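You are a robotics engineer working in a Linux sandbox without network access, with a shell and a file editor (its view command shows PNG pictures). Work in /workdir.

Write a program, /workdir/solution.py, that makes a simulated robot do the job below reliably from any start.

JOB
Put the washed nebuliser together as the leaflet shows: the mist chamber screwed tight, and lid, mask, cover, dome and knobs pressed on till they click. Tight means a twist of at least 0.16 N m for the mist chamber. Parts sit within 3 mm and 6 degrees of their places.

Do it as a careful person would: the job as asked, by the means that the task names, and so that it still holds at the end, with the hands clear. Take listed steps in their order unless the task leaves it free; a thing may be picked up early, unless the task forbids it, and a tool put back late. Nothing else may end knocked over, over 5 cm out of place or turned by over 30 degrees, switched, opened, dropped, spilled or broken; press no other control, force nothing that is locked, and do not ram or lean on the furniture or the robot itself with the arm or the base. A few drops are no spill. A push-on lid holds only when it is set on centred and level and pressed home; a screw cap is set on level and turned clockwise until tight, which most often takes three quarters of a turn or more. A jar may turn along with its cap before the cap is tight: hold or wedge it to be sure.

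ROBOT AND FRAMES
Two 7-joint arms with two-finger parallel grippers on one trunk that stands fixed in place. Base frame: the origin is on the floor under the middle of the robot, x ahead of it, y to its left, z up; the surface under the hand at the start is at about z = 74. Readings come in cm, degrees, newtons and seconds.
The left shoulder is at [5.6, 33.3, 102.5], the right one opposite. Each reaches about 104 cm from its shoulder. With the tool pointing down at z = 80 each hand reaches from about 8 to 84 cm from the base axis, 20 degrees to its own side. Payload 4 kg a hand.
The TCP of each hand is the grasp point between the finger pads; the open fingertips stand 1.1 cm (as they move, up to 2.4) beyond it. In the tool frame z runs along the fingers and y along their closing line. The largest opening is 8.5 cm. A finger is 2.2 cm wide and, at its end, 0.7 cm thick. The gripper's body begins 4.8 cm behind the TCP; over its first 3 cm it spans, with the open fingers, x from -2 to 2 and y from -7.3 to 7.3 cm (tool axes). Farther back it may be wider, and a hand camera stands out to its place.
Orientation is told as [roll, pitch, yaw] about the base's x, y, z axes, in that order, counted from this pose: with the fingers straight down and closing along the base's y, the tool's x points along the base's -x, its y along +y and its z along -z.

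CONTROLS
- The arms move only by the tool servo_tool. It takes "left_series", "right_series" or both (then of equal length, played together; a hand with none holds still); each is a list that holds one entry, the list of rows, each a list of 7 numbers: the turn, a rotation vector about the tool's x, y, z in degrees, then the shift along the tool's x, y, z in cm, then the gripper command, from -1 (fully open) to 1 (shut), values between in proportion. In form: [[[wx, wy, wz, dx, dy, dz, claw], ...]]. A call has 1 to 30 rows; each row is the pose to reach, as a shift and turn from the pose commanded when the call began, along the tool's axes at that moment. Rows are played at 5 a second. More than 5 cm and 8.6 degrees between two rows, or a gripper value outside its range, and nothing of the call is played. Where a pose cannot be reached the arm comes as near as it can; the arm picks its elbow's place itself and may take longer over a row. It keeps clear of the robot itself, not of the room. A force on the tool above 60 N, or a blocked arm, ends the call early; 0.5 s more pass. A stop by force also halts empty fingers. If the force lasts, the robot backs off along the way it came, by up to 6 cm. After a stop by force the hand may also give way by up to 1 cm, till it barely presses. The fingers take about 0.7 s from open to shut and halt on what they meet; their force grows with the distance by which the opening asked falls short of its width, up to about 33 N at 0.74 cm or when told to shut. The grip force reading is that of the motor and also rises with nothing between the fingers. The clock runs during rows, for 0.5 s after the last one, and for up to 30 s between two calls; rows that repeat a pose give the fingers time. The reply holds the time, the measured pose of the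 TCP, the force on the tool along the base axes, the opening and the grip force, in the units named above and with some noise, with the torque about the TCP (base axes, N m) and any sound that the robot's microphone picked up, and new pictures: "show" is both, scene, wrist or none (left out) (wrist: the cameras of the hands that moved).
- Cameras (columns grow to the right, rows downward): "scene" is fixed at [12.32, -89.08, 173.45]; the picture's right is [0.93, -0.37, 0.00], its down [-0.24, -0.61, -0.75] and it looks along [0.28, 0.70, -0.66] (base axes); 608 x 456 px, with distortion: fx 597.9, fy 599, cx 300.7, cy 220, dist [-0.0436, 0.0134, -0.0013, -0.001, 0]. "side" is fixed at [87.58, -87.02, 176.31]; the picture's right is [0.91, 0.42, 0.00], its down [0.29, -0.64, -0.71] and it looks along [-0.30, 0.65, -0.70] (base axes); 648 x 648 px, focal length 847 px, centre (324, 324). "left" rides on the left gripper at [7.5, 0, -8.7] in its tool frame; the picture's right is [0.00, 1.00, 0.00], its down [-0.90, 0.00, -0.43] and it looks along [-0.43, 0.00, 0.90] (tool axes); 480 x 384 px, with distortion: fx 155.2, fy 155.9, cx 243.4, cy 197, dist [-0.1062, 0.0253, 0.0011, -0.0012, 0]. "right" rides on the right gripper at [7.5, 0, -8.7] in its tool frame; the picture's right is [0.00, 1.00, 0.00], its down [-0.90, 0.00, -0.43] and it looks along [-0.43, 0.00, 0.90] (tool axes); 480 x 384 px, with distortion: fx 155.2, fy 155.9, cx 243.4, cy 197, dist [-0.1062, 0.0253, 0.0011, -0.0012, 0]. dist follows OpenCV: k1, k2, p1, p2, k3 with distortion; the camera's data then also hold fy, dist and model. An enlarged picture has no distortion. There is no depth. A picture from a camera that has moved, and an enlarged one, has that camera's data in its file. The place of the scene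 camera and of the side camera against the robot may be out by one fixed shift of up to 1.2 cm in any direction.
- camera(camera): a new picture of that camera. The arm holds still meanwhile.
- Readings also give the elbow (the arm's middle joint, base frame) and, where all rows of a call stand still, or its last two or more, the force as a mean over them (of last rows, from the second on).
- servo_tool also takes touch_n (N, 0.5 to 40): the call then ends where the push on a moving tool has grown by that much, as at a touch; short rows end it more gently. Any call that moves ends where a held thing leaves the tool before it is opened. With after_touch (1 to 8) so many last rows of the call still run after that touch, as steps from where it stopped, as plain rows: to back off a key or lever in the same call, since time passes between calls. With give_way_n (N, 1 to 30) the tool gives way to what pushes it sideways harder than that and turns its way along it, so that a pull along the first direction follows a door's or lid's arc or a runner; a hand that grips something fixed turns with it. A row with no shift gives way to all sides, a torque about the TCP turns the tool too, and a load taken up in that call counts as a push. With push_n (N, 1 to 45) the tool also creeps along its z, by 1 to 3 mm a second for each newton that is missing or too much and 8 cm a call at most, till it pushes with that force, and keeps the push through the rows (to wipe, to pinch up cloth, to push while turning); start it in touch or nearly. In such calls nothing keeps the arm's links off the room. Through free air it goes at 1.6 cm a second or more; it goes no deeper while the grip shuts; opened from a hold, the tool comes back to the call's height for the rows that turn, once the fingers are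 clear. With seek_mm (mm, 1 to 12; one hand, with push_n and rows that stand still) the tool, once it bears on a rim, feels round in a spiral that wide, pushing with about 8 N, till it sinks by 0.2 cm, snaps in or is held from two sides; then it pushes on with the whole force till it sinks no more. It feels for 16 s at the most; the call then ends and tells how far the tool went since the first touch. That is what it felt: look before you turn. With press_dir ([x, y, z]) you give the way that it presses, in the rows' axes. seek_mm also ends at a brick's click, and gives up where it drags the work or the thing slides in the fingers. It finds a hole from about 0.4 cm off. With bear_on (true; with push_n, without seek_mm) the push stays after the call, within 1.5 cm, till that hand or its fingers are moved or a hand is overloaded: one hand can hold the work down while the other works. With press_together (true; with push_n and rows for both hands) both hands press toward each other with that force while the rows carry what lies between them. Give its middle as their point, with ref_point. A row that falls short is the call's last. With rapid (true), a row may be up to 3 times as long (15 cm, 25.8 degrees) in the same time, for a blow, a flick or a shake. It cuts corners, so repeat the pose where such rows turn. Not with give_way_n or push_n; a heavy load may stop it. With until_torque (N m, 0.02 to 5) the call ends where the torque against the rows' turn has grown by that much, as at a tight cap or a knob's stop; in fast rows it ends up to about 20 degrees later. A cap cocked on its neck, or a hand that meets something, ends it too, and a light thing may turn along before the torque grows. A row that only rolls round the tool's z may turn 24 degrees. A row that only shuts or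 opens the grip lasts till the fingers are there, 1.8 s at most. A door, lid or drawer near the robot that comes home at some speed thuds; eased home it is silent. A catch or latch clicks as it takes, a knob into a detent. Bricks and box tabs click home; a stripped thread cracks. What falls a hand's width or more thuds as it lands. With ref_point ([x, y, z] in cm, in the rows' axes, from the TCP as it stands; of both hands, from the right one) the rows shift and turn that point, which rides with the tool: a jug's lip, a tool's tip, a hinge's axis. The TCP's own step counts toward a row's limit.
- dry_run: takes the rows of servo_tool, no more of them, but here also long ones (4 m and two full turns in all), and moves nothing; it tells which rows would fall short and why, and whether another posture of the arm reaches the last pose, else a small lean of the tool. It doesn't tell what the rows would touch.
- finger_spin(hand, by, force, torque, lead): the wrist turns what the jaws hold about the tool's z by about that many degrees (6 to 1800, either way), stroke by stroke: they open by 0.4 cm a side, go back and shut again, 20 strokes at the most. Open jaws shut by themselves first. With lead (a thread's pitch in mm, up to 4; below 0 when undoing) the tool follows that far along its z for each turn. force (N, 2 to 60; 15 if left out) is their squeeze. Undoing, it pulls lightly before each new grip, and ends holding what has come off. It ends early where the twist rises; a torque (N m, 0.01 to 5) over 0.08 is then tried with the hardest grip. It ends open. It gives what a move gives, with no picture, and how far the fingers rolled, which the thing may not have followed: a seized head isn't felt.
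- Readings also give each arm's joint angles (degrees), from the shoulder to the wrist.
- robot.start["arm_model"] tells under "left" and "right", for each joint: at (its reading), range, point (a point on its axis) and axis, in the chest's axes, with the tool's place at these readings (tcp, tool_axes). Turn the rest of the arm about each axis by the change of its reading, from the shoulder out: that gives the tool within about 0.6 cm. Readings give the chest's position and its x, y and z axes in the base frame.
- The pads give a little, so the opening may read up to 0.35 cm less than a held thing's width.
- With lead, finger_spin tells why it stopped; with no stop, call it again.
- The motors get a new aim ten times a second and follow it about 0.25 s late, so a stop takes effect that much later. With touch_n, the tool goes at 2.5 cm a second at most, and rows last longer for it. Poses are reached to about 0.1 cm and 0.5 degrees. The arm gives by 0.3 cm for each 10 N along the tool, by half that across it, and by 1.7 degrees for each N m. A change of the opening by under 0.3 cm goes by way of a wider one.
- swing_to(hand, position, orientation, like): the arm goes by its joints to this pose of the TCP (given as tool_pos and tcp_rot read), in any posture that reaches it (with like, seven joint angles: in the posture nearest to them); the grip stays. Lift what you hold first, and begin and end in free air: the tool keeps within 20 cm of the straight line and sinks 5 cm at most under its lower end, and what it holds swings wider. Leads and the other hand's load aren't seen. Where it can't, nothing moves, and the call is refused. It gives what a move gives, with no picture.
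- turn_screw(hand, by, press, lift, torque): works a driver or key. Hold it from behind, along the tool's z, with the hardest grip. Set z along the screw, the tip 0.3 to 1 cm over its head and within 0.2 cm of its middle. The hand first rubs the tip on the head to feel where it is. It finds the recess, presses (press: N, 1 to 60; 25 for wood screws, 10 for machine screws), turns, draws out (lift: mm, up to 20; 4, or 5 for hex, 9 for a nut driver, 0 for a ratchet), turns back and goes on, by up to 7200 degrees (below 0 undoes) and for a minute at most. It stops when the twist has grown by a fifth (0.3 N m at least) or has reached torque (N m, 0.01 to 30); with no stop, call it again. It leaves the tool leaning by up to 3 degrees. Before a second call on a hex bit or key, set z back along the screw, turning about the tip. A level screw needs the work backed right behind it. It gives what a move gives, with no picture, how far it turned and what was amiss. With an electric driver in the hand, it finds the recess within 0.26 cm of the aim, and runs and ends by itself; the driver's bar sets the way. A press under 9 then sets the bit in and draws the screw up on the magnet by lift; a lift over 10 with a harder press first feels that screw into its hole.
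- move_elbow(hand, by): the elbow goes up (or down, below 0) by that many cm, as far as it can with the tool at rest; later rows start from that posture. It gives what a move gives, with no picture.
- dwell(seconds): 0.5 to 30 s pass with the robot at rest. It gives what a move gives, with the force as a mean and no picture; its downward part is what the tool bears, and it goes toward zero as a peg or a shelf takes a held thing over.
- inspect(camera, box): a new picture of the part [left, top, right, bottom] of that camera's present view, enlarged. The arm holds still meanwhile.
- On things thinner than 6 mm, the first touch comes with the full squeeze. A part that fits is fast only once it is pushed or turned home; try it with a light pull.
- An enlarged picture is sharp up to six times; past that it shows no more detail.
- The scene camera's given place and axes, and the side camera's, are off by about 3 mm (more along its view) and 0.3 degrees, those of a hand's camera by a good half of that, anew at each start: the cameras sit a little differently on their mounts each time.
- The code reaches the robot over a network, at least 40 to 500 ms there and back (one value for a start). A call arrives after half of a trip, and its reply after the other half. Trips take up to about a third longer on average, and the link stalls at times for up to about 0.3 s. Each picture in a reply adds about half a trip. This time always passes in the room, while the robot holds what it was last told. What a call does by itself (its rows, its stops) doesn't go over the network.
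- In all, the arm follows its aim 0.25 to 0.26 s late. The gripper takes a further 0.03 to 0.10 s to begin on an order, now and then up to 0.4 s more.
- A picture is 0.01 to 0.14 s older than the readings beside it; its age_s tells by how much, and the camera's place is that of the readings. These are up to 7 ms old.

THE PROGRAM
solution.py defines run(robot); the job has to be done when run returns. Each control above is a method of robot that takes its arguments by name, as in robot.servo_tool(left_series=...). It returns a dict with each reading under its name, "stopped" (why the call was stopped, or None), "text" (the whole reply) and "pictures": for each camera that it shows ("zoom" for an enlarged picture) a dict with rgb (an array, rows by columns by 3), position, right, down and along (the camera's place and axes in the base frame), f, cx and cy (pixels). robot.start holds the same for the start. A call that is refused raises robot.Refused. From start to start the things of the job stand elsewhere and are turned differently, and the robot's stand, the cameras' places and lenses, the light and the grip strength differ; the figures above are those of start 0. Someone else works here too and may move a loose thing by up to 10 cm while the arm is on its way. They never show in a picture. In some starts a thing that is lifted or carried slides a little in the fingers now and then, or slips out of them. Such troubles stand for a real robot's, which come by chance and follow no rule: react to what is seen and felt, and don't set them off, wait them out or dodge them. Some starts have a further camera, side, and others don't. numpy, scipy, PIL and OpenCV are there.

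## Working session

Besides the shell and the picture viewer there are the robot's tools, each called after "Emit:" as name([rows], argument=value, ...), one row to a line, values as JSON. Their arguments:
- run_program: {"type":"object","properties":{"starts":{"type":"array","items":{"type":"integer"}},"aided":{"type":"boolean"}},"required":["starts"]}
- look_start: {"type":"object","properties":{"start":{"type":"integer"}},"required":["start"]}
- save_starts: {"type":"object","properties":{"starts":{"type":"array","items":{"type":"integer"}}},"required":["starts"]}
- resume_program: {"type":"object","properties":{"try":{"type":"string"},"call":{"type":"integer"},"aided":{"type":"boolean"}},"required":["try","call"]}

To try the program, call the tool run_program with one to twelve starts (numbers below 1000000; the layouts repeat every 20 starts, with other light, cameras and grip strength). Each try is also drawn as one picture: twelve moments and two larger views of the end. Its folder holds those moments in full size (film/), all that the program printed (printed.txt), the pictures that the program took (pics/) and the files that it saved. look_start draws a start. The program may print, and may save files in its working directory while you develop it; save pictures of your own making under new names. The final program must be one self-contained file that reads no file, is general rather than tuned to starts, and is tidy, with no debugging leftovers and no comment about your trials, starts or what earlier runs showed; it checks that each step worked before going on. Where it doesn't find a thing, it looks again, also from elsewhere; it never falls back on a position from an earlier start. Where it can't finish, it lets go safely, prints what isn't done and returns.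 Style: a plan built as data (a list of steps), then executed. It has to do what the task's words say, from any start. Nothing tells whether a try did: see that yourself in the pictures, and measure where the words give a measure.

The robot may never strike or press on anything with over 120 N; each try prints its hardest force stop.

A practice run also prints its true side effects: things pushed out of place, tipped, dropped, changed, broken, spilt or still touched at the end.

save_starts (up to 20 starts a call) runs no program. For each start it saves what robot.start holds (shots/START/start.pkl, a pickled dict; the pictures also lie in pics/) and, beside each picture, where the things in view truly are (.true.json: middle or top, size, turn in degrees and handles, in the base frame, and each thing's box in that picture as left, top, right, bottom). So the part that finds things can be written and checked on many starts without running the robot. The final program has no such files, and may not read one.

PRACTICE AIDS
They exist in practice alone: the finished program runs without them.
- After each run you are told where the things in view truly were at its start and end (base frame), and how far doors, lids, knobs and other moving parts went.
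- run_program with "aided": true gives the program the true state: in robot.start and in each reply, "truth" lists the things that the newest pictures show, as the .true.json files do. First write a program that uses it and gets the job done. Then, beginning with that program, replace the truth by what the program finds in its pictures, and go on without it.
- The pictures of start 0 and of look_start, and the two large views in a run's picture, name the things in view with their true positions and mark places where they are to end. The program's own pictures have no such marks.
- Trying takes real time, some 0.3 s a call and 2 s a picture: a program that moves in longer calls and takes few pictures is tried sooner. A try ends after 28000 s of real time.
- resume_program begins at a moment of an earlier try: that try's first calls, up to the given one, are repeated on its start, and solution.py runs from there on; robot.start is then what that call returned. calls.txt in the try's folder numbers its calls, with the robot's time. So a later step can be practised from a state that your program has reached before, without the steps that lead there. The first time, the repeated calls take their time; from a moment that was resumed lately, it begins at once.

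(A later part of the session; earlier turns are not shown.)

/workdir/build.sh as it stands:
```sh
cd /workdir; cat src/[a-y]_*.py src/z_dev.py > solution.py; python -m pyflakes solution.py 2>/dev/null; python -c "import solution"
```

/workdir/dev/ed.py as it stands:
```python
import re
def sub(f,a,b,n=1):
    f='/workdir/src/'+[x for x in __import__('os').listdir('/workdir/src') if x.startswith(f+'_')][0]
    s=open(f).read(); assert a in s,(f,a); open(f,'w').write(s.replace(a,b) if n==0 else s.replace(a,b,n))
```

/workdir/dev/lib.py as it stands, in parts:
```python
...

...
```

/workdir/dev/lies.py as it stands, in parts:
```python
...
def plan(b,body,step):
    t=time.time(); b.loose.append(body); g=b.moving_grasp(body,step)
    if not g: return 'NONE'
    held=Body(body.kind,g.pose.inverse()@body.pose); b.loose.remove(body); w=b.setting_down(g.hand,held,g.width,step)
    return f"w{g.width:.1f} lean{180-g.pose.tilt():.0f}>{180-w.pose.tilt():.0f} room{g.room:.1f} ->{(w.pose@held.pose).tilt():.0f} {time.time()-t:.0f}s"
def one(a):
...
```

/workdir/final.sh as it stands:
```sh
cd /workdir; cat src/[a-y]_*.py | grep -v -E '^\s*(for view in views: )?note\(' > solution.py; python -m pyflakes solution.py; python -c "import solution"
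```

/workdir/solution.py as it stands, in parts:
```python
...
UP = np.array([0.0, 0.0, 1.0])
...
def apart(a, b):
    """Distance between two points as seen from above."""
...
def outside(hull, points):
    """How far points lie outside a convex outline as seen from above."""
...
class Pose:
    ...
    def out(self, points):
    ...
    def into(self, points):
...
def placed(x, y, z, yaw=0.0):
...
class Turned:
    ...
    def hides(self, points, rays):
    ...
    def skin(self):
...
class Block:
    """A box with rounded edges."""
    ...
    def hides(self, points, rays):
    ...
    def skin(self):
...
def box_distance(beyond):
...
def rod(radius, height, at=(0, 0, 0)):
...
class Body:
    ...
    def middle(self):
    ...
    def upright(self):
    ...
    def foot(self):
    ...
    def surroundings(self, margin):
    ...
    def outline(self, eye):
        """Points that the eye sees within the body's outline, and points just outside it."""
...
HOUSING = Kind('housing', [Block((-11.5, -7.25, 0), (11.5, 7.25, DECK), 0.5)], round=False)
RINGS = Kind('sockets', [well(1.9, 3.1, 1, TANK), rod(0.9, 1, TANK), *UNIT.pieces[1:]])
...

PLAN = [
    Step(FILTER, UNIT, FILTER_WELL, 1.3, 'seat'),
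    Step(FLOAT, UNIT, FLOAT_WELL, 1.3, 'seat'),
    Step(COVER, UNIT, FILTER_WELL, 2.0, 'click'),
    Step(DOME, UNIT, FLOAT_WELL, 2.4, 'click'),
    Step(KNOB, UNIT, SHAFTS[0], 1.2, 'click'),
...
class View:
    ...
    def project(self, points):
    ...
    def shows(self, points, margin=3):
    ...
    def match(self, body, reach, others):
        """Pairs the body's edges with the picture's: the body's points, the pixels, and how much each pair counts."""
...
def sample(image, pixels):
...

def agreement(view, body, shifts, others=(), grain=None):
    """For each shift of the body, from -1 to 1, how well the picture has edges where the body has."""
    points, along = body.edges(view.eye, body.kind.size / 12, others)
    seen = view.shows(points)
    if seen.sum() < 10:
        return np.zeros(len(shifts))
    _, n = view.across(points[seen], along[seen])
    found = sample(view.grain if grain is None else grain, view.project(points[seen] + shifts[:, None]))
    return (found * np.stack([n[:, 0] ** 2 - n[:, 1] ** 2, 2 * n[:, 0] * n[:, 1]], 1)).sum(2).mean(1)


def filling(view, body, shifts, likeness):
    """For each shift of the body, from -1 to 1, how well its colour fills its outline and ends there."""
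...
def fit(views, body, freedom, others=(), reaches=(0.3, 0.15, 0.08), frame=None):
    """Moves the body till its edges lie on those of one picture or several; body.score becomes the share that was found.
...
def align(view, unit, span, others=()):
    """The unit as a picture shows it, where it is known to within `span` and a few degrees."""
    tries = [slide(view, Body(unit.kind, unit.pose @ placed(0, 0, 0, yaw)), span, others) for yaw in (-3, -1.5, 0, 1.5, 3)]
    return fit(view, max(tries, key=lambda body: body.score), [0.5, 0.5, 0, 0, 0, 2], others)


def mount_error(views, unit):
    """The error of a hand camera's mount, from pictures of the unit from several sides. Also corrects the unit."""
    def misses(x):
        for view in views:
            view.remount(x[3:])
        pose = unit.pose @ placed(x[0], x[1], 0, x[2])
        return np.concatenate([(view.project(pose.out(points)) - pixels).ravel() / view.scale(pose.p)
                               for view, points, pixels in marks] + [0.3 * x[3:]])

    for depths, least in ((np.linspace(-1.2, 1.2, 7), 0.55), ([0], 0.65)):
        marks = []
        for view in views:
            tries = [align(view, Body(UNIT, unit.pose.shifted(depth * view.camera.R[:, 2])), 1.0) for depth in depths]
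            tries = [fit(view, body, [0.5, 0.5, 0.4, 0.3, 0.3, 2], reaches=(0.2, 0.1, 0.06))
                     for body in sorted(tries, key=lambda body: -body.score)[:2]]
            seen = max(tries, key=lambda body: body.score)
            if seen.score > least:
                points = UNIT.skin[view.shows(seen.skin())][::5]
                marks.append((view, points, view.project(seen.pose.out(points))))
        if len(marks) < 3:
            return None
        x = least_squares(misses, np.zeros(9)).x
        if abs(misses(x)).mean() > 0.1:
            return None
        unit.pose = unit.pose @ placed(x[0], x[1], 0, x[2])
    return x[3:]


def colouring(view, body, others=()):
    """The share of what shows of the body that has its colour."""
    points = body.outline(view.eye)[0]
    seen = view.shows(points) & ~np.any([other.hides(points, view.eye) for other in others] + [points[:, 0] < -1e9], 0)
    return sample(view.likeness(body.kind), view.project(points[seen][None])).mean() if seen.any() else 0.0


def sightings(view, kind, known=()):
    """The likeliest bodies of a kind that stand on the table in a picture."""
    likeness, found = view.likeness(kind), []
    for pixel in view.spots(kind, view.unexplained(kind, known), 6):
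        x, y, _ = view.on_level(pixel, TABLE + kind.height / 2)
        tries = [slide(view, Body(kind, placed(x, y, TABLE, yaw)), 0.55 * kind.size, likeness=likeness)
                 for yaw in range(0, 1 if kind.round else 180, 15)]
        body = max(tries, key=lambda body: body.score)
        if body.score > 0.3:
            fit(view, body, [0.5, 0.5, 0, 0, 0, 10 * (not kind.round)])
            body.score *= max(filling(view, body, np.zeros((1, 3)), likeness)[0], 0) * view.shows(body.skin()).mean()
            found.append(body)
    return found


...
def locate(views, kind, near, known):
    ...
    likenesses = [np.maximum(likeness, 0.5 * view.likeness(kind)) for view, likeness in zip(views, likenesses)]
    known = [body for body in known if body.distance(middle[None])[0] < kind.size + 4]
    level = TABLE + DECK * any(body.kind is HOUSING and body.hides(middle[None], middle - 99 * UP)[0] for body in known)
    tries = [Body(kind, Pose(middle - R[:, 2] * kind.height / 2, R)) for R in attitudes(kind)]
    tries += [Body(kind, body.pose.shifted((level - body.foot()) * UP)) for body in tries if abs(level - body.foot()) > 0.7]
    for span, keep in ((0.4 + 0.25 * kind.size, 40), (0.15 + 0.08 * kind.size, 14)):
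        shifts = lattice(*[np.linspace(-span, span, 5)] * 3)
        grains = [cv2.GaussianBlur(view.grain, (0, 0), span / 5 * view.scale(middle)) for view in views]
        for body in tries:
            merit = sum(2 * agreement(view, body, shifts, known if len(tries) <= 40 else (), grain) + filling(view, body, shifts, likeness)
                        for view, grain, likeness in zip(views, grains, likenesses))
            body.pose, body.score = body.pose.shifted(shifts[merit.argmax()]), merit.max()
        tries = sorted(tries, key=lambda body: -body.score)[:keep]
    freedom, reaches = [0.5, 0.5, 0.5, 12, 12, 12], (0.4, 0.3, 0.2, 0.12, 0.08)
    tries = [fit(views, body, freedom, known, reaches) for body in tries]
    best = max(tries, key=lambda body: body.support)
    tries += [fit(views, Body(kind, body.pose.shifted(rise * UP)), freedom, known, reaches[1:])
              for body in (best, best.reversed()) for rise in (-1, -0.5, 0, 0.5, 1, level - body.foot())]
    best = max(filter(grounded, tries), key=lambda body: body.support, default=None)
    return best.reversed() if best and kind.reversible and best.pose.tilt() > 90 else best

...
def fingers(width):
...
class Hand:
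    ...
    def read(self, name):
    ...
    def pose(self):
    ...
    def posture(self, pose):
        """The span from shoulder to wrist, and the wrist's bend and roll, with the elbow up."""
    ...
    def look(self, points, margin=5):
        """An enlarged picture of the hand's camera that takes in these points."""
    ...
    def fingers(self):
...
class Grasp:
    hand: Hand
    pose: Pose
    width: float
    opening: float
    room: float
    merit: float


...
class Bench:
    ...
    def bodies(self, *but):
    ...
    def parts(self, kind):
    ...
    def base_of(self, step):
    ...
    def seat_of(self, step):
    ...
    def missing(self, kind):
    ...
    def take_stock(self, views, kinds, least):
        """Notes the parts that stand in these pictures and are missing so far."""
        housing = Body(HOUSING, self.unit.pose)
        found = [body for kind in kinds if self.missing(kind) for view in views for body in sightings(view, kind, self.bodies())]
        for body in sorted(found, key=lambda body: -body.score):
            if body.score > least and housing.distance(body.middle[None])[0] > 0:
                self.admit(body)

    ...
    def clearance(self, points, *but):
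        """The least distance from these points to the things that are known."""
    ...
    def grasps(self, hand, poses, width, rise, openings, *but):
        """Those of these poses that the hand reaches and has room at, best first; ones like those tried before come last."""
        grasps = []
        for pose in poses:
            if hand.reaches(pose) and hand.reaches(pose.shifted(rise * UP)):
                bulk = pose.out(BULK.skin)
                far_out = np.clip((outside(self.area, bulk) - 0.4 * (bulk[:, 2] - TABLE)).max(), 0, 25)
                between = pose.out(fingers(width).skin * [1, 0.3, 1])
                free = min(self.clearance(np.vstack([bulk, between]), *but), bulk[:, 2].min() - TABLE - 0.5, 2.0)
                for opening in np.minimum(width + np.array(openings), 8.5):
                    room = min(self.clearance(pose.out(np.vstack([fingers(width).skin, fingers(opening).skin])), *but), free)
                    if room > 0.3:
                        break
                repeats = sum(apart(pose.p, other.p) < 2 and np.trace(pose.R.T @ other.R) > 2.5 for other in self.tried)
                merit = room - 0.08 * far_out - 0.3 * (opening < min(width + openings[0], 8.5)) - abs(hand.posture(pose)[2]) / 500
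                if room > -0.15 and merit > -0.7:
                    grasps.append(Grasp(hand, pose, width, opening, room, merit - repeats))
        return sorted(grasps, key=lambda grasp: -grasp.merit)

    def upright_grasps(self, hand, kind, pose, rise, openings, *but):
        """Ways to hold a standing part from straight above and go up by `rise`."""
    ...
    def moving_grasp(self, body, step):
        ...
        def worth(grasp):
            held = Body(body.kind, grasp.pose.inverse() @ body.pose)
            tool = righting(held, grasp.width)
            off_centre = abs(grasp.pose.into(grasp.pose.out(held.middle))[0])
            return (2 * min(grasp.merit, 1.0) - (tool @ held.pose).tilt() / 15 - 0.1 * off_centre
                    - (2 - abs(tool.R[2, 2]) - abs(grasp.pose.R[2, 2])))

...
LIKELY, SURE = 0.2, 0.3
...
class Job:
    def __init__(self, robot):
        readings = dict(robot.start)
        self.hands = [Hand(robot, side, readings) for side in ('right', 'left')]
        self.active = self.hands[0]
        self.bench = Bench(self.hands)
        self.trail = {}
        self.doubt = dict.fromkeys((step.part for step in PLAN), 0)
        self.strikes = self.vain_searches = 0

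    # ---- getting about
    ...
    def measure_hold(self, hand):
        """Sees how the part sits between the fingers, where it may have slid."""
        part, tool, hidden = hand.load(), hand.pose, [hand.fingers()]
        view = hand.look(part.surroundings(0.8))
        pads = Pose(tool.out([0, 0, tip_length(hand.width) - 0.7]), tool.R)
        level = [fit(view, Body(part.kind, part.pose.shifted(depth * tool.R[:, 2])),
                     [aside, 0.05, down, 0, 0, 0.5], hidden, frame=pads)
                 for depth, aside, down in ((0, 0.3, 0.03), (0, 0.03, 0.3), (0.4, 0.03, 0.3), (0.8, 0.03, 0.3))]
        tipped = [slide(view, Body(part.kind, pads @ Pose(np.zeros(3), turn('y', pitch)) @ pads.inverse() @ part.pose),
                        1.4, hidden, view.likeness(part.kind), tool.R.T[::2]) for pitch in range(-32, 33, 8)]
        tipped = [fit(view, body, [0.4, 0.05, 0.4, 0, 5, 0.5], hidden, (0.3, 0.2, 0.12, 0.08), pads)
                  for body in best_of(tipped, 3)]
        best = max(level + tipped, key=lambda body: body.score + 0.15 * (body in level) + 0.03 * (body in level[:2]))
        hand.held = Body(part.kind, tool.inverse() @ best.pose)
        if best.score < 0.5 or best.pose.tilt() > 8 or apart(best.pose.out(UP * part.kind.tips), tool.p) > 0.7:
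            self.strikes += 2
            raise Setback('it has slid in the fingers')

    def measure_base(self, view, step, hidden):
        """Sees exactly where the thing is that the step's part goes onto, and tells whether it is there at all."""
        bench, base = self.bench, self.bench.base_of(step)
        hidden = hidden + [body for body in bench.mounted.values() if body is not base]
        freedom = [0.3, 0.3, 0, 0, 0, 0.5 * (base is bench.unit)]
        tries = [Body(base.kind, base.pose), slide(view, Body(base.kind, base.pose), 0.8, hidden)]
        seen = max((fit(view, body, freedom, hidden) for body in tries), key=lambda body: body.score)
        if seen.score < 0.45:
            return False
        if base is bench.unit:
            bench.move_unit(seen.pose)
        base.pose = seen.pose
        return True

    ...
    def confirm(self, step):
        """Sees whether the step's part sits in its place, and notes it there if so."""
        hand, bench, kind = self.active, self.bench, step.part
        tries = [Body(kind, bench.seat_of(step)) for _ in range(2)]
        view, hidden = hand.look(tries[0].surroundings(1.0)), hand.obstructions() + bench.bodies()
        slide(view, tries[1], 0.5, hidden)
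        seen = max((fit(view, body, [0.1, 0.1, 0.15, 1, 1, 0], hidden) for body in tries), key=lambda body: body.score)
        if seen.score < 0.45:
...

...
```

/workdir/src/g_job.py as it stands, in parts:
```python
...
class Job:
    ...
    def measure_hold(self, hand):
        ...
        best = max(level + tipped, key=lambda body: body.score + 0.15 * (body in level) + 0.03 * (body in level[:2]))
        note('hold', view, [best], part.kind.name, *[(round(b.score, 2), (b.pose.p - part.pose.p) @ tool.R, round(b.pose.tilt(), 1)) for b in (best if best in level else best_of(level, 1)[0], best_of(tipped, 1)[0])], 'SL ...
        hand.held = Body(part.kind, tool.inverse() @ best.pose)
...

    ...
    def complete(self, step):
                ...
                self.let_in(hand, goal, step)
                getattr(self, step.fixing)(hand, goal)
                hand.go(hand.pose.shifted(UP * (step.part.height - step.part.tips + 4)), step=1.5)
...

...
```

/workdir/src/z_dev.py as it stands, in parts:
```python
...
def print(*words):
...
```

```bash
cd /workdir && python - <<'E'
exec(open('/workdir/dev/ed.py').read())
sub('d','''def agreement(view''','''def ranked(bodies):
    return sorted(bodies, key=lambda body: -body.score)


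def agreement(view''')
sub('d','max(tries, key=lambda body: body.score), [0.5','ranked(tries)[0], [0.5')
sub('d','''            tries = [fit(view, body, [0.5, 0.5, 0.4, 0.3, 0.3, 2], reaches=(0.2, 0.1, 0.06))
                     for body in sorted(tries, key=lambda body: -body.score)[:2]]
            seen = max(tries, key=lambda body: body.score)
''','''            seen = ranked(fit(view, body, [0.5, 0.5, 0.4, 0.3, 0.3, 2], reaches=(0.2, 0.1, 0.06))
                          for body in ranked(tries)[:2])[0]
''')
sub('d','body = max(tries, key=lambda body: body.score)','body = ranked(tries)[0]')
sub('d','sorted(tries, key=lambda body: -body.score)[:keep]','ranked(tries)[:keep]')
sub('f','sorted(found, key=lambda body: -body.score)','ranked(found)')
sub('g','best_of(tipped, 3)','ranked(tipped)[:3]')
sub('g','best_of(level, 1)[0], best_of(tipped, 1)[0]','ranked(level)[0], ranked(tipped)[0]')
sub('g','max((fit(view, body, freedom, hidden) for body in tries), key=lambda body: body.score)','ranked(fit(view, body, freedom, hidden) for body in tries)[0]')
sub('g','max((fit(view, body, [0.1, 0.1, 0.15, 1, 1, 0], hidden) for body in tries), key=lambda body: body.score)','ranked(fit(view, body, [0.1, 0.1, 0.15, 1, 1, 0], hidden) for body in tries)[0]')
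E
sed -i 's/ python -m pyflakes solution.py;//' final.sh; sh final.sh; awk 'length>120 {print FNR": "$0}' solution.py
```

```text
134:                 best = np.minimum(best, box_distance(np.stack([r - max(r0, r1), abs(d[:, 2] - (z0 + z1) / 2) - (z1 - z0) / 2], 1)))
201:     return Turned([(0, 0), (radius - bevel, 0), (radius, bevel), (radius, height - bevel), (radius - bevel, height), (0, height)])
318: SEAL = Kind('tank seal', [Turned([(1.75, 0), (2.03, 0), (2.03, 0.8), (2.5, 0.8), (2.5, 1.27), (1.87, 1.27), (1.75, 1.15),
333: MASK = Kind('face mask', [Turned([(1.22, 0), (1.51, 0), (1.51, 2.4), (2.9, 4.48), (2.9, 5.23), (2.7, 5.36), (2.42, 5.36),
340:     """A part goes straight down onto a thing, to a seat in that thing's frame, which it starts to enter `entry` higher."""
509:     within, around = (sample(likeness, view.project(points + shifts[:, None])).mean(1) for points in body.outline(view.eye))
526:     """Moves the body till its edges lie on those of one picture or several; body.score becomes the share that was found.
558:     tries = [slide(view, Body(unit.kind, unit.pose @ placed(0, 0, 0, yaw)), span, others) for yaw in (-3, -1.5, 0, 1.5, 3)]
629:     merit = sum(sample(view.patches(kind, likeness, near), view.project(points[None]))[0] for view, likeness in zip(views, likenesses))
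635:     tries += [Body(kind, body.pose.shifted((level - body.foot()) * UP)) for body in tries if abs(level - body.foot()) > 0.7]
640:             merit = sum(2 * agreement(view, body, shifts, known if len(tries) <= 40 else (), grain) + filling(view, body, shifts, likeness)
670:     deck, sockets = (Body(kind, placed(0, 0, 0)).hides(spots - UP * (kind is HOUSING), 1e4 * UP) for kind in (HOUSING, RINGS))
710:     Block((-2, -7.3, -7.8), (2, 7.3, -4.8)), Block((-7, -2.5, -17), (-4, 2.5, -9)), Block((5, -2.5, -13), (10, 2.5, -6.7)),
919:     """Poses of the tool that have a point of a body between the pads, the fingertips clear of it and of what it lies on."""
972:         found = [body for kind in kinds if self.missing(kind) for view in views for body in sightings(view, kind, self.bodies())]
981:             plain = view.shows(body.skin()).all() and not any(other.hides(body.middle[None], view.eye)[0] for other in others)
1011:         """Places on the table, among and in front of where the job's things stood, that have room for a part, the roomiest first."""
1014:         spots = spots[(outside(self.ground, spots) < -kind.radius) & ((beyond[..., 0] < 1) & (abs(beyond[..., 1]) < 7)).any(1)]
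1020:         """Those of these poses that the hand reaches and has room at, best first; ones like those tried before come last."""
1029:                     room = min(self.clearance(pose.out(np.vstack([fingers(width).skin, fingers(opening).skin])), *but), free)
1033:                 merit = room - 0.08 * far_out - 0.3 * (opening < min(width + openings[0], 8.5)) - abs(hand.posture(pose)[2]) / 500
1066:                 ways += self.grasps(hand, [placed(*spot, yaw) @ tool for yaw in range(0, 360, 20)], width, 11, [2.0])[:1]
1141:         return min(self.hands, key=lambda hand: apart(hand.shoulder, point) - 5 * (hand is self.active) - 99 * bool(hand.held))
1214:         """Looks for a part along the way it went, then from station to station. One that may have fallen is examined closely."""
1223:                 if bench.missing(kind) and outside(bench.area, spot) < 8 and all(apart(spot, other) > 2 for other in ruled_out):
1292:         """Gets the step's part into a hand that can put it in its place, first standing it up or bringing it nearer if need be."""
1300:                     ways += [(min(grasp.merit, placing.merit, 0.8) - apart(hand.shoulder, body.middle) / 50, grasp, body)
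1367:         view = hand.look(np.vstack([bench.base_of(step).skin(), Body(step.part, bench.seat_of(step)).surroundings(1.5)]))
```

```bash
cd /workdir && python - <<'E'
exec(open('/workdir/dev/ed.py').read())
sub('b','''                best = np.minimum(best, box_distance(np.stack([r - max(r0, r1), abs(d[:, 2] - (z0 + z1) / 2) - (z1 - z0) / 2], 1)))
''','''                beyond = np.stack([r - max(r0, r1), abs(d[:, 2] - (z0 + z1) / 2) - (z1 - z0) / 2], 1)
                best = np.minimum(best, box_distance(beyond))
''')
sub('b','''(radius, height - bevel), (radius - bevel, height), (0, height)])''','''(radius, height - bevel),
                   (radius - bevel, height), (0, height)])''')
sub('c','''(2.5, 1.27), (1.87, 1.27), (1.75, 1.15),
                                  (1.75, 0)])],''','''(2.5, 1.27), (1.87, 1.27),
                                  (1.75, 1.15), (1.75, 0)])],''')
sub('c','''(2.9, 5.23), (2.7, 5.36), (2.42, 5.36),
                                  (2.42, 4.45),''','''(2.9, 5.23), (2.7, 5.36),
                                  (2.42, 5.36), (2.42, 4.45),''')
sub('c','''    """A part goes straight down onto a thing, to a seat in that thing's frame, which it starts to enter `entry` higher."""''',
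'''    """A part goes straight down onto a thing, to a seat in that thing's frame; it begins to enter `entry` higher."""''')
sub('d','''    within, around = (sample(likeness, view.project(points + shifts[:, None])).mean(1) for points in body.outline(view.eye))''',
'''    within, around = (sample(likeness, view.project(points + shifts[:, None])).mean(1)
                      for points in body.outline(view.eye))''')
sub('d','''    """Moves the body till its edges lie on those of one picture or several; body.score becomes the share that was found.
''','''    """Moves the body till its edges lie on those of one picture or several; its score becomes the share found.
''')
sub('d','''span, others) for yaw in (-3, -1.5, 0, 1.5, 3)]''','''span, others)
             for yaw in (-3, -1.5, 0, 1.5, 3)]''')
sub('d','''view.project(points[None]))[0] for view, likeness in zip(views, likenesses))''','''view.project(points[None]))[0]
                for view, likeness in zip(views, likenesses))''')
sub('d','''* UP)) for body in tries if abs(level - body.foot()) > 0.7]''','''* UP))
              for body in tries if abs(level - body.foot()) > 0.7]''')
sub('d','''        for body in tries:
            merit = sum(2 * agreement(view, body, shifts, known if len(tries) <= 40 else (), grain) + filling(view, body, shifts, likeness)
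''','''        hidden = known if len(tries) <= 40 else ()
        for body in tries:
            merit = sum(2 * agreement(view, body, shifts, hidden, grain) + filling(view, body, shifts, likeness)
''')
sub('d','''1e4 * UP) for kind in (HOUSING, RINGS))''','''1e4 * UP)
                     for kind in (HOUSING, RINGS))''')
sub('d','''    seen = view.shows(points) & ~np.any([other.hides(points, view.eye) for other in others] + [points[:, 0] < -1e9], 0)
''','''    seen = np.all([view.shows(points)] + [~other.hides(points, view.eye) for other in others], 0)
''')
sub('e','''(-4, 2.5, -9)), Block((5, -2.5, -13), (10, 2.5, -6.7)),
    Block((4, -4.5, -23), (9, 4.5, -16)), *(rod(''','''(-4, 2.5, -9)),
    Block((5, -2.5, -13), (10, 2.5, -6.7)), Block((4, -4.5, -23), (9, 4.5, -16)),
    *(rod(''')
sub('f','''    """Poses of the tool that have a point of a body between the pads, the fingertips clear of it and of what it lies on."""''',
'''    """Poses of the tool with a point of a body between the pads, and the fingertips clear of what it lies on."""''')
sub('f','''if self.missing(kind) for view in views for body in sightings(view, kind, self.bodies())]''','''if self.missing(kind)
                 for view in views for body in sightings(view, kind, self.bodies())]''')
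sub('f','''            plain = view.shows(body.skin()).all() and not any(other.hides(body.middle[None], view.eye)[0] for other in others)
            if plain and colouring(view, body, others) < 0.12:''','''            covered = any(other.hides(body.middle[None], view.eye)[0] for other in others)
            if view.shows(body.skin()).all() and not covered and colouring(view, body, others) < 0.12:''')
sub('f','''        """Places on the table, among and in front of where the job's things stood, that have room for a part, the roomiest first."""''',
'''        """Places with room for a part, among and in front of where the job's things stood, the roomiest first."""''')
sub('f','''        spots = spots[(outside(self.ground, spots) < -kind.radius) & ((beyond[..., 0] < 1) & (abs(beyond[..., 1]) < 7)).any(1)]
''','''        in_front = ((beyond[..., 0] < 1) & (abs(beyond[..., 1]) < 7)).any(1)
        spots = spots[in_front & (outside(self.ground, spots) < -kind.radius)]
''')
sub('f','''        """Those of these poses that the hand reaches and has room at, best first; ones like those tried before come last."""''',
'''        """Those of these poses that the hand reaches and has room at, best first; ones tried before come last."""''')
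sub('f','''                    room = min(self.clearance(pose.out(np.vstack([fingers(width).skin, fingers(opening).skin])), *but), free)
''','''                    swept = pose.out(np.vstack([fingers(width).skin, fingers(opening).skin]))
                    room = min(self.clearance(swept, *but), free)
''')
sub('f','''                merit = room - 0.08 * far_out - 0.3 * (opening < min(width + openings[0], 8.5)) - abs(hand.posture(pose)[2]) / 500
''','''                narrowed = opening < min(width + openings[0], 8.5)
                merit = room - 0.08 * far_out - 0.3 * narrowed - abs(hand.posture(pose)[2]) / 500
''')
sub('f','''                ways += self.grasps(hand, [placed(*spot, yaw) @ tool for yaw in range(0, 360, 20)], width, 11, [2.0])[:1]
''','''                poses = [placed(*spot, yaw) @ tool for yaw in range(0, 360, 20)]
                ways += self.grasps(hand, poses, width, 11, [2.0])[:1]
''')
sub('f','grasp.pose.into(grasp.pose.out(held.middle))[0]','held.middle[0]')
sub('f','''    room: float
''',''); sub('f','opening, room, merit - repeats','opening, merit - repeats')
sub('g','''        return min(self.hands, key=lambda hand: apart(hand.shoulder, point) - 5 * (hand is self.active) - 99 * bool(hand.held))
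''','''        """The hand to look at a point with; one that holds a part goes on with it."""
        return min(self.hands, key=lambda hand: (not hand.held, apart(hand.shoulder, point) - 5 * (hand is self.active)))
''')
sub('g','''key=lambda hand: (not hand.held, apart(hand.shoulder, point) - 5 * (hand is self.active)))''','''key=lambda hand: apart(hand.shoulder, point) - 5 * (hand is self.active))''')
sub('g','''goes on with it."""
''','''goes on with it."""
        if self.active.held:
            return self.active
''')
sub('g','''        """Looks for a part along the way it went, then from station to station. One that may have fallen is examined closely."""''',
'''        """Looks for a part along the way it went, then from station to station; closely if it may have fallen."""''')
sub('g','''                if bench.missing(kind) and outside(bench.area, spot) < 8 and all(apart(spot, other) > 2 for other in ruled_out):
''','''                new = all(apart(spot, other) > 2 for other in ruled_out)
                if new and bench.missing(kind) and outside(bench.area, spot) < 8:
''')
sub('g','''        """Gets the step's part into a hand that can put it in its place, first standing it up or bringing it nearer if need be."""''',
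'''        """Gets the part into a hand that can put it in its place; first stands it up or moves it if need be."""''')
sub('g','''                    ways += [(min(grasp.merit, placing.merit, 0.8) - apart(hand.shoulder, body.middle) / 50, grasp, body)
                             for body in bench.parts(kind) if body.upright()
                             for grasp in bench.upright_grasps(hand, kind, body.pose, 11, [2.0, 1.1], body)[:1]]
''','''                    for body in filter(Body.upright, bench.parts(kind)):
                        for grasp in bench.upright_grasps(hand, kind, body.pose, 11, [2.0, 1.1], body)[:1]:
                            merit = min(grasp.merit, placing.merit, 0.8) - apart(hand.shoulder, body.middle) / 50
                            ways.append((merit, grasp, body))
''')
sub('g','''        view = hand.look(np.vstack([bench.base_of(step).skin(), Body(step.part, bench.seat_of(step)).surroundings(1.5)]))
''','''        place = Body(step.part, bench.seat_of(step)).surroundings(1.5)
        view = hand.look(np.vstack([bench.base_of(step).skin(), place]))
''')
sub('g','''        self.trail = {}
        self.doubt = dict.fromkeys((step.part for step in PLAN), 0)
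        self.strikes = self.vain_searches = 0
''','''        self.trail = {}  # for each kind of part, the places along which it last went
        self.doubt = dict.fromkeys((step.part for step in PLAN), 0)  # from 2 on, it may have fallen over
        self.strikes = 0  # from 2 on, the held part is set down and taken anew
        self.vain_searches = 0
''')
sub('g','''        for body in tries:''','''        for body in tries:''') if False else None
E
sed -i 's/{g.room:.1f}/{g.merit:.1f}/' dev/lies.py; grep -n "\.room" dev/plan.py src/*.py | cut -c1-160; sh final.sh; awk 'length>120 {print FNR": "$0}' solution.py
cat > dev/lint.py <<'E'
import ast,re,collections
src=open('/workdir/solution.py').read(); T=ast.parse(src)
use=collections.Counter()
for n in ast.walk(T):
    if isinstance(n,ast.Name) and isinstance(n.ctx,ast.Load): use[n.id]+=1
    if isinstance(n,ast.Attribute) and isinstance(n.ctx,ast.Load): use[n.attr]+=1
for n in ast.walk(T):
    if isinstance(n,(ast.FunctionDef,ast.ClassDef)) and not use[n.name] and not n.name.startswith('__'): print('unused def',n.name)
    if isinstance(n,ast.Attribute) and isinstance(n.ctx,ast.Store) and not use[n.attr]: print('unused attr',n.attr)
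    if isinstance(n,ast.alias) and not use[n.asname or n.name]: print('unused import',n.name)
    if isinstance(n,ast.FunctionDef):
        st={m.id for m in ast.walk(n) if isinstance(m,ast.Name) and isinstance(m.ctx,ast.Store)}|{a.arg for a in n.args.args}
        ld={m.id for m in ast.walk(n) if isinstance(m,ast.Name) and isinstance(m.ctx,ast.Load)}
        if st-ld-{'_','self'}: print('unused local',n.name,st-ld-{'_','self'})
for n in T.body:
    if isinstance(n,ast.Assign):
        for m in ast.walk(n):
            if isinstance(m,ast.Name) and isinstance(m.ctx,ast.Store) and not use[m.id]: print('unused global',m.id)
import builtins,symtable,solution
def walk(t):
    for s in t.get_symbols():
        if s.is_global() and s.is_referenced() and not hasattr(solution,s.get_name()) and not hasattr(builtins,s.get_name()): print('UNDEFINED',t.get_name(),s.get_name())
    for c in t.get_children(): walk(c)
walk(symtable.symtable(src,'s','exec'))
E
PYTHONPATH=/workdir python dev/lint.py; wc -l solution.py
```

```text
dev/plan.py:27:        if len(got)>1 or g.merit<.5 or p.room<.3: row+=f" {step.part.name.split()[1]}[{' '.join(f'{x.hand.side[0]}{x.room:.1f}/{x.merit:.1f}/{180
unused def run
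unused local seat {'goal'}
unused def click
unused local click {'goal'}
unused def screw
unused local screw {'goal'}
1556 solution.pyTraceback (most recent call last):
  File "/workdir/dev/lint.py", line 19, in <module>
    import builtins,symtable,solution
  File "/workdir/solution.py", line 6, in <module>
    import cv2
ModuleNotFoundError: No module named 'cv2'
```

```bash
cd /workdir && python - <<'E'
import re
s=open('src/g_job.py').read()
for n in ('seat','click','screw'): s=s.replace(f'def {n}(self, hand, goal):',f'def {n}(self, hand):')
s=s.replace('getattr(self, step.fixing)(hand, goal)','getattr(self, step.fixing)(hand)')
s='\n'.join(l.replace('goal.p',"_T['goal'].p") if re.match(r"\s*note\('(press|spin)",l) else l for l in s.split('\n'))
open('src/g_job.py','w').write(s)
open('src/z_dev.py','a').write('''
_let_in = Job.let_in
def _noted_let_in(self, hand, goal, step):
    _T['goal'] = goal; return _let_in(self, hand, goal, step)
Job.let_in = _noted_let_in
''')
E
sed -i 's/p\.room/p.merit/g; s/{x.room:.1f}\///' dev/plan.py; sed -i '1a import sys; sys.path.insert(0,"/workdir")' dev/lint.py; sh final.sh; python dev/lint.py; sed -n '/^# -* the job/,$p' solution.py
```

```text
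unused def run
unused def click
unused def screw
# ---------------------------------------------------------------- the job

STATIONS = [(36, -48), (60, -48), (60, -24), (36, -24), (36, 0), (60, 0), (36, 44), (60, 44), (60, 22), (36, 22)]
MORE_STATIONS = [(72, 12), (72, -12), (72, 34), (72, -36), (24, 30), (24, -30), (24, 8), (48, 10), (48, -12),
                 (48, 33), (48, -36), (48, -62), (48, 58)]
LIKELY, SURE = 0.2, 0.3
ATTEMPTS, SEARCHES = 12, 3
TIGHT_TORQUE = 0.26


class Job:
    def __init__(self, robot):
        readings = dict(robot.start)
        self.hands = [Hand(robot, side, readings) for side in ('right', 'left')]
        self.active = self.hands[0]
        self.bench = Bench(self.hands)
        self.trail = {}  # for each kind of part, the places along which it last went
        self.doubt = dict.fromkeys((step.part for step in PLAN), 0)  # from 2 on, it may have fallen over
        self.strikes = 0  # from 2 on, the held part is set down and taken anew
        self.vain_searches = 0

    # ---- getting about

    def travel(self, hand, target):
        """Sends the other hand to rest, then goes up as far as needed, over to the target, and down to it."""
        if self.active is not hand:
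            self.travel(self.active, self.active.rest)
            self.active = hand
        if hand.wound_up() and target is not hand.rest:
            self.travel(hand, hand.rest)
            hand.swing(hand.rest)
        start, way = hand.pose, []
        if apart(start.p, target.p) > 1.5 or hand.miss(Pose(start.p, target.R)) > 1.0:
            for z in np.arange(TABLE + 14, TABLE + 36, 2.0):
                way = [start.at_height(max(z, start.p[2])), target.at_height(max(z, target.p[2]))]
                poses = hand.path(*way)[len(hand.path(way[0])) - 1:]
                if self.bench.clearance(np.vstack([pose.out(hand.skin()) for pose in poses])) > 2.0:
                    break
        if way and hand.go(*way) or hand.miss(target) > 0.6 and hand.blocked(target, 2.0, 6):
            raise Setback('the hand met something on its way')
        if hand.miss(target) > 1.5 and target is not hand.rest:
            raise Setback('the hand fell short')

    def hover(self, hand, point, height, yaws=(90, 135, -90)):
        """Brings the hand's camera over a point, or as near as the area that is known to be free allows."""
        point = np.array([point[0], point[1], 0.0])
        while self.bench.area is not None and outside(self.bench.area, point) > 0 and apart(point, hand.shoulder) > 30:
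            point -= normed((point - hand.shoulder) * [1, 1, 0])
        poses = [hand.over(point, yaw * hand.sign, height) for yaw in yaws]
        pose = next((pose for pose in poses if hand.reaches(pose)), poses[0])
        while self.bench.clearance(pose.out(hand.skin())) < 3:
            pose = hand.over(point, heading(-pose.R[:, 0]), pose.p[2] + 1)
        self.travel(hand, pose)

    def nearest_hand(self, point):
        """The hand to look at a point with; one that holds a part goes on with it."""
        if self.active.held:
            return self.active
        return min(self.hands, key=lambda hand: apart(hand.shoulder, point) - 5 * (hand is self.active))

    # ---- finding things

    def view_from_above(self, point):
        hand = self.nearest_hand(point)
        self.hover(hand, point, TABLE + 27)
        return hand.look(hand.pose.out(hand.lens.eye + [[-14, -25, 35], [20, 0, 35], [-14, 25, 35]]))

    def survey(self):
        """Finds the unit and the parts, and measures how the cameras sit on the hands."""
        for hand in self.hands:
            hand.grip(8.5)
            hand.swing(hand.rest)
        views = [(self.view_from_above(point), self.active) for point in STATIONS]
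        self.bench.unit = sight_unit([view for view, _ in views])
        for hand in reversed(self.hands):
            self.calibrate(hand)
        for view, hand in views:
            view.remount(hand.mount)
        self.bench.take_stock([view for view, _ in views], self.doubt, LIKELY)
        self.bench.mark_out()

    def calibrate(self, hand):
        """Measures how the hand's camera sits on its mount, from the unit as seen from several sides."""
        unit = self.bench.unit
        for _ in range(2):
            views = []
            for yaw, height in ((50, 19), (110, 22), (170, 16), (230, 19), (80, 16)):
                self.hover(hand, unit.pose.p, TABLE + height, [hand.sign * hand.bearing(unit.pose.p) + yaw])
                views.append(hand.look(unit.skin()))
                mount = mount_error(views, unit) if len(views) >= 3 else None
                if mount is not None:
                    hand.mount = mount
                    return
            self.find_unit()
        raise Setback('the unit cannot be made out')

    def find_unit(self):
        """Finds the unit anew, with all that sits on it."""
        unit = self.bench.unit
        for offset in ((0, 0, 0), (0, 10, 0), (0, -10, 0), (-10, 0, 0), (10, 0, 0)):
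            view = self.view_from_above(unit.pose.p + offset)
            carried = [Body(body.kind, unit.pose.inverse() @ body.pose) for body in self.bench.mounted.values()]
            seen = sight_unit([view], carried, [unit.pose])
            if seen.score > 0.5:
                self.bench.move_unit(seen.pose)
                return view
        raise Setback('the unit is not to be seen')

    def take_stock(self, view):
        self.bench.strike_off(view, self.active.obstructions())
        self.bench.take_stock([view], [kind for kind, doubt in self.doubt.items() if doubt < 2], SURE)

    def examine(self, kind, near):
        """A part near a point, however it lies, from close looks from three sides; None if it is not there."""
        hand, views = self.nearest_hand(near), []
        for angle in (90, 180, 270):
            self.hover(hand, near + 8.5 * turn('z', hand.bearing(near) + angle)[:, 0], near[2] + 15)
            views.append(hand.look(near + (kind.size + 3) * AROUND))
        known = self.bench.bodies()
        body = locate(views, kind, near, known)
        if body is None:
            return None
        colour = np.mean([colouring(view, body, known) for view in views])
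        if body.score < 0.57 or colour < 0.3:
            return None
        if body.upright():
            x, y, z = body.middle - UP * kind.height / 2
            body.pose = placed(x, y, z if z > TABLE + 0.5 else TABLE, heading(body.pose.R[:, 0]))
        return body

    def search(self, kind):
        """Looks for a part along the way it went, then from station to station; closely if it may have fallen."""
        bench, ruled_out = self.bench, []
        trail = self.trail.get(kind, [bench.unit.pose.p])
        for point in trail + sorted(STATIONS + MORE_STATIONS, key=lambda point: apart(point, trail[0])):
            view = self.view_from_above(point)
            self.take_stock(view)
            pixels = view.spots(kind, view.unexplained(kind, bench.bodies()), 3) if self.doubt[kind] >= 2 else []
            spots = [bench.spot_at(view, pixel, kind) for pixel in pixels]
            for spot in spots:
                new = all(apart(spot, other) > 2 for other in ruled_out)
                if new and bench.missing(kind) and outside(bench.area, spot) < 8:
                    ruled_out.append(spot)
                    body = self.examine(kind, spot)
                    if body:
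                        bench.admit(body)
            if not bench.missing(kind):
                return
        if not bench.parts(kind):
            self.doubt[kind] += 2
            self.vain_searches += 1
            raise Setback('it is nowhere to be seen')

    def lose(self, body, why):
        """Gives up what was known of a part's place."""
        self.bench.loose.remove(body)
        self.trail[body.kind] = [body.middle]
        self.doubt[body.kind] += 1
        raise Setback(why)

    # ---- taking and moving parts

    def take(self, grasp, body):
        hand, kind = grasp.hand, body.kind
        self.bench.tried.append(grasp.pose)
        standoff = body.skin()[:, 2].max() + 2.5 - grasp.pose.out(fingers(grasp.width).skin)[:, 2].min()
        hand.aim_fingers(grasp.opening)
        self.travel(hand, grasp.pose.shifted(standoff * UP))
        view, hidden = hand.look(body.surroundings(1.5)), hand.obstructions() + self.bench.bodies(body)
        seen = slide(view, Body(kind, body.pose), 1.2, hidden, view.likeness(kind))
        fit(view, seen, [0.4, 0.4, 0, 0, 0, 10 * (not kind.round)], hidden)
        if seen.score < 0.52:
            self.lose(body, 'it is not where it was seen')
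        target, body.pose = seen.pose @ body.pose.inverse() @ grasp.pose, seen.pose
        hand.go(target.shifted((standoff - 1.5) * UP), step=1.5)
        if hand.blocked(target, 0.8, 4):
            self.lose(body, 'a finger came down on something')
        hand.settle(target, 0.1)
        hand.grip(0)
        if not -0.6 < hand.width - grasp.width < 0.4:
            hand.grip(grasp.opening)
            self.lose(body, 'the fingers did not shut on it')
        self.bench.loose.remove(body)
        self.trail[kind] = [body.middle]
        hold = hand.pose.inverse() @ body.pose.shifted(-hand.pose.into(target.p)[1] * hand.pose.R[:, 1])
        if kind.round and body.upright():
            hold = Pose(hold.p, hand.pose.R.T @ turn('z', heading(hand.pose.R[:, 1]) - 90))
        hand.held, hand.held_width, self.strikes = Body(kind, hold), hand.width, 0
        view = hand.look(body.surroundings(0.8))
        seen = fit(view, hand.load(), [0.2, 0.2, 0, 0, 0, 2 * (not kind.round)], [hand.fingers()])
        hand.held = Body(kind, hand.pose.inverse() @ seen.pose)

    def set_down(self, hand, step):
        way = self.bench.setting_down(hand, hand.held, hand.width, step)
        if way is None:
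            raise Setback('there is no room to set it down')
        self.bench.tried.append(way.pose)
        self.travel(hand, way.pose.shifted(2.5 * UP))
        if not hand.blocked(way.pose.shifted(0.3 * UP), 0.5, 4):
            hand.go(way.pose.shifted(-1.2 * UP), step=0.2, rest=0, touch_n=4)
        part, hand.held = hand.load(), None
        hand.grip(way.opening)
        hand.go(hand.pose.shifted(UP * (part.kind.size + 4)), step=1.5)
        self.trail[part.kind] = [part.middle]
        if self.doubt[part.kind] < 2 and part.upright():
            self.bench.loose.append(Body(part.kind, placed(*part.pose.p[:2], TABLE, heading(part.pose.R[:, 0]))))
        else:
            self.doubt[part.kind] += 2

    def fetch(self, step):
        """Gets the part into a hand that can put it in its place; first stands it up or moves it if need be."""
        bench, kind = self.bench, step.part
        for _ in range(5):
            if not bench.parts(kind) or self.doubt[kind] >= 2 and bench.missing(kind):
                self.search(kind)
            ways = []
            for hand in self.hands:
                for placing in bench.placings(hand, step)[:1]:
                    for body in filter(Body.upright, bench.parts(kind)):
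                        for grasp in bench.upright_grasps(hand, kind, body.pose, 11, [2.0, 1.1], body)[:1]:
                            merit = min(grasp.merit, placing.merit, 0.8) - apart(hand.shoulder, body.middle) / 50
                            ways.append((merit, grasp, body))
            if ways:
                _, grasp, body = max(ways, key=lambda way: way[0])
                self.take(grasp, body)
                return grasp.hand
            body = bench.parts(kind)[0]
            grasp = bench.moving_grasp(body, step)
            if grasp is None:
                self.lose(body, 'no hand can get at it')
            self.take(grasp, body)
            self.strikes = 2
            self.set_down(grasp.hand, step)
        raise Setback('it does not come to stand within reach')

    # ---- putting parts in their places

    def measure_hold(self, hand):
        """Sees how the part sits between the fingers, where it may have slid."""
        part, tool, hidden = hand.load(), hand.pose, [hand.fingers()]
        view = hand.look(part.surroundings(0.8))
        pads = Pose(tool.out([0, 0, tip_length(hand.width) - 0.7]), tool.R)
        level = [fit(view, Body(part.kind, part.pose.shifted(depth * tool.R[:, 2])),
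                     [aside, 0.05, down, 0, 0, 0.5], hidden, frame=pads)
                 for depth, aside, down in ((0, 0.3, 0.03), (0, 0.03, 0.3), (0.4, 0.03, 0.3), (0.8, 0.03, 0.3))]
        tipped = [slide(view, Body(part.kind, pads @ Pose(np.zeros(3), turn('y', pitch)) @ pads.inverse() @ part.pose),
                        1.4, hidden, view.likeness(part.kind), tool.R.T[::2]) for pitch in range(-32, 33, 8)]
        tipped = [fit(view, body, [0.4, 0.05, 0.4, 0, 5, 0.5], hidden, (0.3, 0.2, 0.12, 0.08), pads)
                  for body in ranked(tipped)[:3]]
        best = max(level + tipped, key=lambda body: body.score + 0.15 * (body in level) + 0.03 * (body in level[:2]))
        hand.held = Body(part.kind, tool.inverse() @ best.pose)
        if best.score < 0.5 or best.pose.tilt() > 8 or apart(best.pose.out(UP * part.kind.tips), tool.p) > 0.7:
            self.strikes += 2
            raise Setback('it has slid in the fingers')

    def measure_base(self, view, step, hidden):
        """Sees exactly where the thing is that the step's part goes onto, and tells whether it is there at all."""
        bench, base = self.bench, self.bench.base_of(step)
        hidden = hidden + [body for body in bench.mounted.values() if body is not base]
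        freedom = [0.3, 0.3, 0, 0, 0, 0.5 * (base is bench.unit)]
        tries = [Body(base.kind, base.pose), slide(view, Body(base.kind, base.pose), 0.8, hidden)]
        seen = ranked(fit(view, body, freedom, hidden) for body in tries)[0]
        if seen.score < 0.45:
            return False
        if base is bench.unit:
            bench.move_unit(seen.pose)
        base.pose = seen.pose
        return True

    def seated_pose(self, hand, step):
        """The tool's pose, near the present one, with the held part on its seat."""
        part, seat = hand.load().pose, self.bench.seat_of(step)
        level = spin(np.degrees(np.cross(part.R[:, 2], UP))) if part.tilt() > 1.5 else np.eye(3)
        twist = 0 if step.part.round else wrap(2 * (heading(seat.R[:, 0]) - heading(part.R[:, 0]))) / 2
        return Pose(seat.p, turn('z', twist) @ level @ part.R) @ hand.held.pose.inverse()

    def line_up(self, hand, step):
        """Carries the held part over its place; gives the tool's pose that seats it."""
        bench = self.bench
        placings = bench.placings(hand, step)
        if not placings:
            self.strikes += 2
            raise Setback('this hand does not reach its place')
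        self.travel(hand, placings[0].pose.shifted(UP * (step.entry + 2.8)))
        self.measure_hold(hand)
        bench.tried.append(placings[0].pose)
        place = Body(step.part, bench.seat_of(step)).surroundings(1.5)
        view = hand.look(np.vstack([bench.base_of(step).skin(), place]))
        if not self.measure_base(view, step, hand.obstructions()):
            raise Setback('its place is not where it was')
        return self.seated_pose(hand, step)

    def let_in(self, hand, goal, step):
        """Lets the held part down into its place, feeling for the way in where it bears on a rim."""
        hand.go(goal.shifted(UP * (step.entry + 1.2)), step=1.0)
        above = goal.shifted(UP * (step.entry + 0.5))
        hand.go(above, step=0.5)
        hand.settle(above, 0.06)
        home = goal.p[2] + (0.75 if step.fixing == 'screw' else 0.35)
        hand.go(goal.shifted(-0.5 * UP), step=0.2, rest=0, touch_n=3)
        if hand.pose.p[2] > home:
            hand.go(goal.at_height(hand.pose.p[2] + 0.1), rest=2)
            hand.go(goal.shifted(-0.5 * UP), step=0.15, rest=0, touch_n=7)
        for width in (2, 4):
            if hand.pose.p[2] > home:
                hand.push(9, seek_mm=width)
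        if hand.pose.p[2] > home:
            self.strikes += 1
            raise Setback('it did not go in')

    def seat(self, hand):
        """Presses a part lightly home, and lets go."""
        hand.push(6)
        hand.push(2)
        hand.release()

    def click(self, hand):
        """Presses a part on till it clicks, and lets go."""
        held = hand.held
        for _ in range(3):
            for force in (12, 20, 30):
                hand.push(force)
                if hand.clicked():
                    break
            else:
                break
            hand.push(2)
            hand.release()
            if hand.clicked():
                return
            hand.grip(0)
            hand.held = held
        self.strikes += 1
        raise Setback('it did not click')

    def screw(self, hand):
        """Screws a part tight, and lets go. One that sticks before it is down is taken off again."""
        hand.push(6)
        hand.push(2)
        held, hand.held = hand.held, None
        rolled = 0
        for _ in range(3):
            reply = hand.call('finger_spin', hand=hand.side, by=720, force=20, torque=TIGHT_TORQUE, lead=3)
            rolled += abs(reply['fingers rolled'])
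            if 'torque' in str(reply['stopped']):
                if rolled > 270:
                    return hand.release()
                break
        hand.call('finger_spin', hand=hand.side, by=-720, force=30, lead=-3)
        hand.grip(0)
        hand.held = held
        self.strikes += 2
        raise Setback('it did not screw down tight')

    def confirm(self, step):
        """Sees whether the step's part sits in its place, and notes it there if so."""
        hand, bench, kind = self.active, self.bench, step.part
        tries = [Body(kind, bench.seat_of(step)) for _ in range(2)]
        view, hidden = hand.look(tries[0].surroundings(1.0)), hand.obstructions() + bench.bodies()
        slide(view, tries[1], 0.5, hidden)
        seen = ranked(fit(view, body, [0.1, 0.1, 0.15, 1, 1, 0], hidden) for body in tries)[0]
        if seen.score < 0.45:
            self.find_unit()
            middle = Body(kind, bench.seat_of(step)).middle
            found = self.examine(kind, middle)
            if np.linalg.norm(found.middle - middle) > 0.8 if found else colouring(view, seen, hidden) < 0.2:
                self.doubt[kind] += 2
                self.trail[kind] = [middle]
                return False
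        bench.mounted[step] = Body(kind, bench.seat_of(step))
        return True

    # ---- carrying out the plan

    def recover(self, step):
        """After a setback: lifts the hand, looks about, and sets down a part that has to be taken anew."""
        hand = self.active
        if hand.held and not hand.holding():
            kind, hand.held = hand.held.kind, None
            first, last = self.trail[kind][0], hand.pose.p
            self.trail[kind] = [(first + last) / 2, last, first]
            self.doubt[kind] += 2
        hand.go(hand.pose.at_height(max(hand.pose.p[2], min(hand.pose.p[2] + 6, TABLE + 27))), step=1.5)
        if not hand.held:
            hand.grip(8.5)
        self.take_stock(self.find_unit())
        if hand.held and self.strikes >= 2:
            self.doubt[hand.held.kind] += 1
            self.set_down(hand, step)

    def complete(self, step):
        self.bench.tried, self.vain_searches = [], 0
        for attempt in range(ATTEMPTS):
            if self.vain_searches >= SEARCHES:
                break
            try:
                if attempt:
                    self.recover(step)
                hand = self.active if self.active.held else self.fetch(step)
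                goal = self.line_up(hand, step)
                hand.heard = ''
                self.let_in(hand, goal, step)
                getattr(self, step.fixing)(hand)
                hand.go(hand.pose.shifted(UP * (step.part.height - step.part.tips + 4)), step=1.5)
                if self.confirm(step):
                    return True
                raise Setback('it does not sit in its place')
            except Setback as setback:
                print(f'{step.part.name}: {setback}')
        return False

    def to_do(self):
        return [step for step in PLAN if step not in self.bench.mounted]

    def look_over(self):
        """Sees that the parts that show from outside still sit in their places, and strikes off those that do not."""
        sound = []
        self.find_unit()
        for step in reversed(PLAN):
            part = self.bench.mounted.get(step)
            if part and all(apart(part.middle, other.middle) > 1.5 for other in sound):
                del self.bench.mounted[step]
                if self.confirm(step):
                    sound.append(part)

    def finish(self):
        """Sets down what is still held, and takes the hands out of the way."""
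        hand = self.active
        if hand.holding():
            hand.go(hand.pose.shifted(4 * UP), step=1.5)
            self.set_down(hand, self.to_do()[0])
        hand.held = None
        self.travel(hand, hand.rest)


def insist(action):
    """Tries an action up to three times, and tells whether it went through."""
    for _ in range(3):
        try:
            action()
            return True
        except Setback as setback:
            print(f'{action.__name__}: {setback}')
    return False


def run(robot):
    job = Job(robot)
    if insist(job.survey):
        for _ in range(3):
            if job.to_do() and all(job.complete(step) for step in job.to_do()):
                insist(job.look_over)
            else:
                break
    insist(job.finish)
    undone = ', '.join(step.part.name for step in job.to_do())
    print(f'Not done: {undone}' if undone else 'The nebuliser is put together.')
```

```bash
cd /workdir && python - <<'E'
exec(open('/workdir/dev/ed.py').read())
sub('c','PLAN = [',"# The leaflet's steps, in its order.\nPLAN = [")
sub('g','''LIKELY, SURE = 0.2, 0.3
ATTEMPTS, SEARCHES = 12, 3
TIGHT_TORQUE = 0.26
''','''LIKELY, SURE = 0.2, 0.3  # least scores of a sighting: in the survey, and in a single picture
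ATTEMPTS, SEARCHES = 12, 3  # for each step
TIGHT_TORQUE = 0.26  # N m, well over the 0.16 that is asked
''')
sub('g','''STATIONS = [(36, -48)''','''# Points from which the hand cameras take in the table.
STATIONS = [(36, -48)''')
E
sh final.sh; python dev/lint.py; grep -c -E "note\(|truth|open\(|pickle" solution.py; cp solution.py old/final_v1.py
```

```text
unused def run
unused def click
unused def screw
0
```

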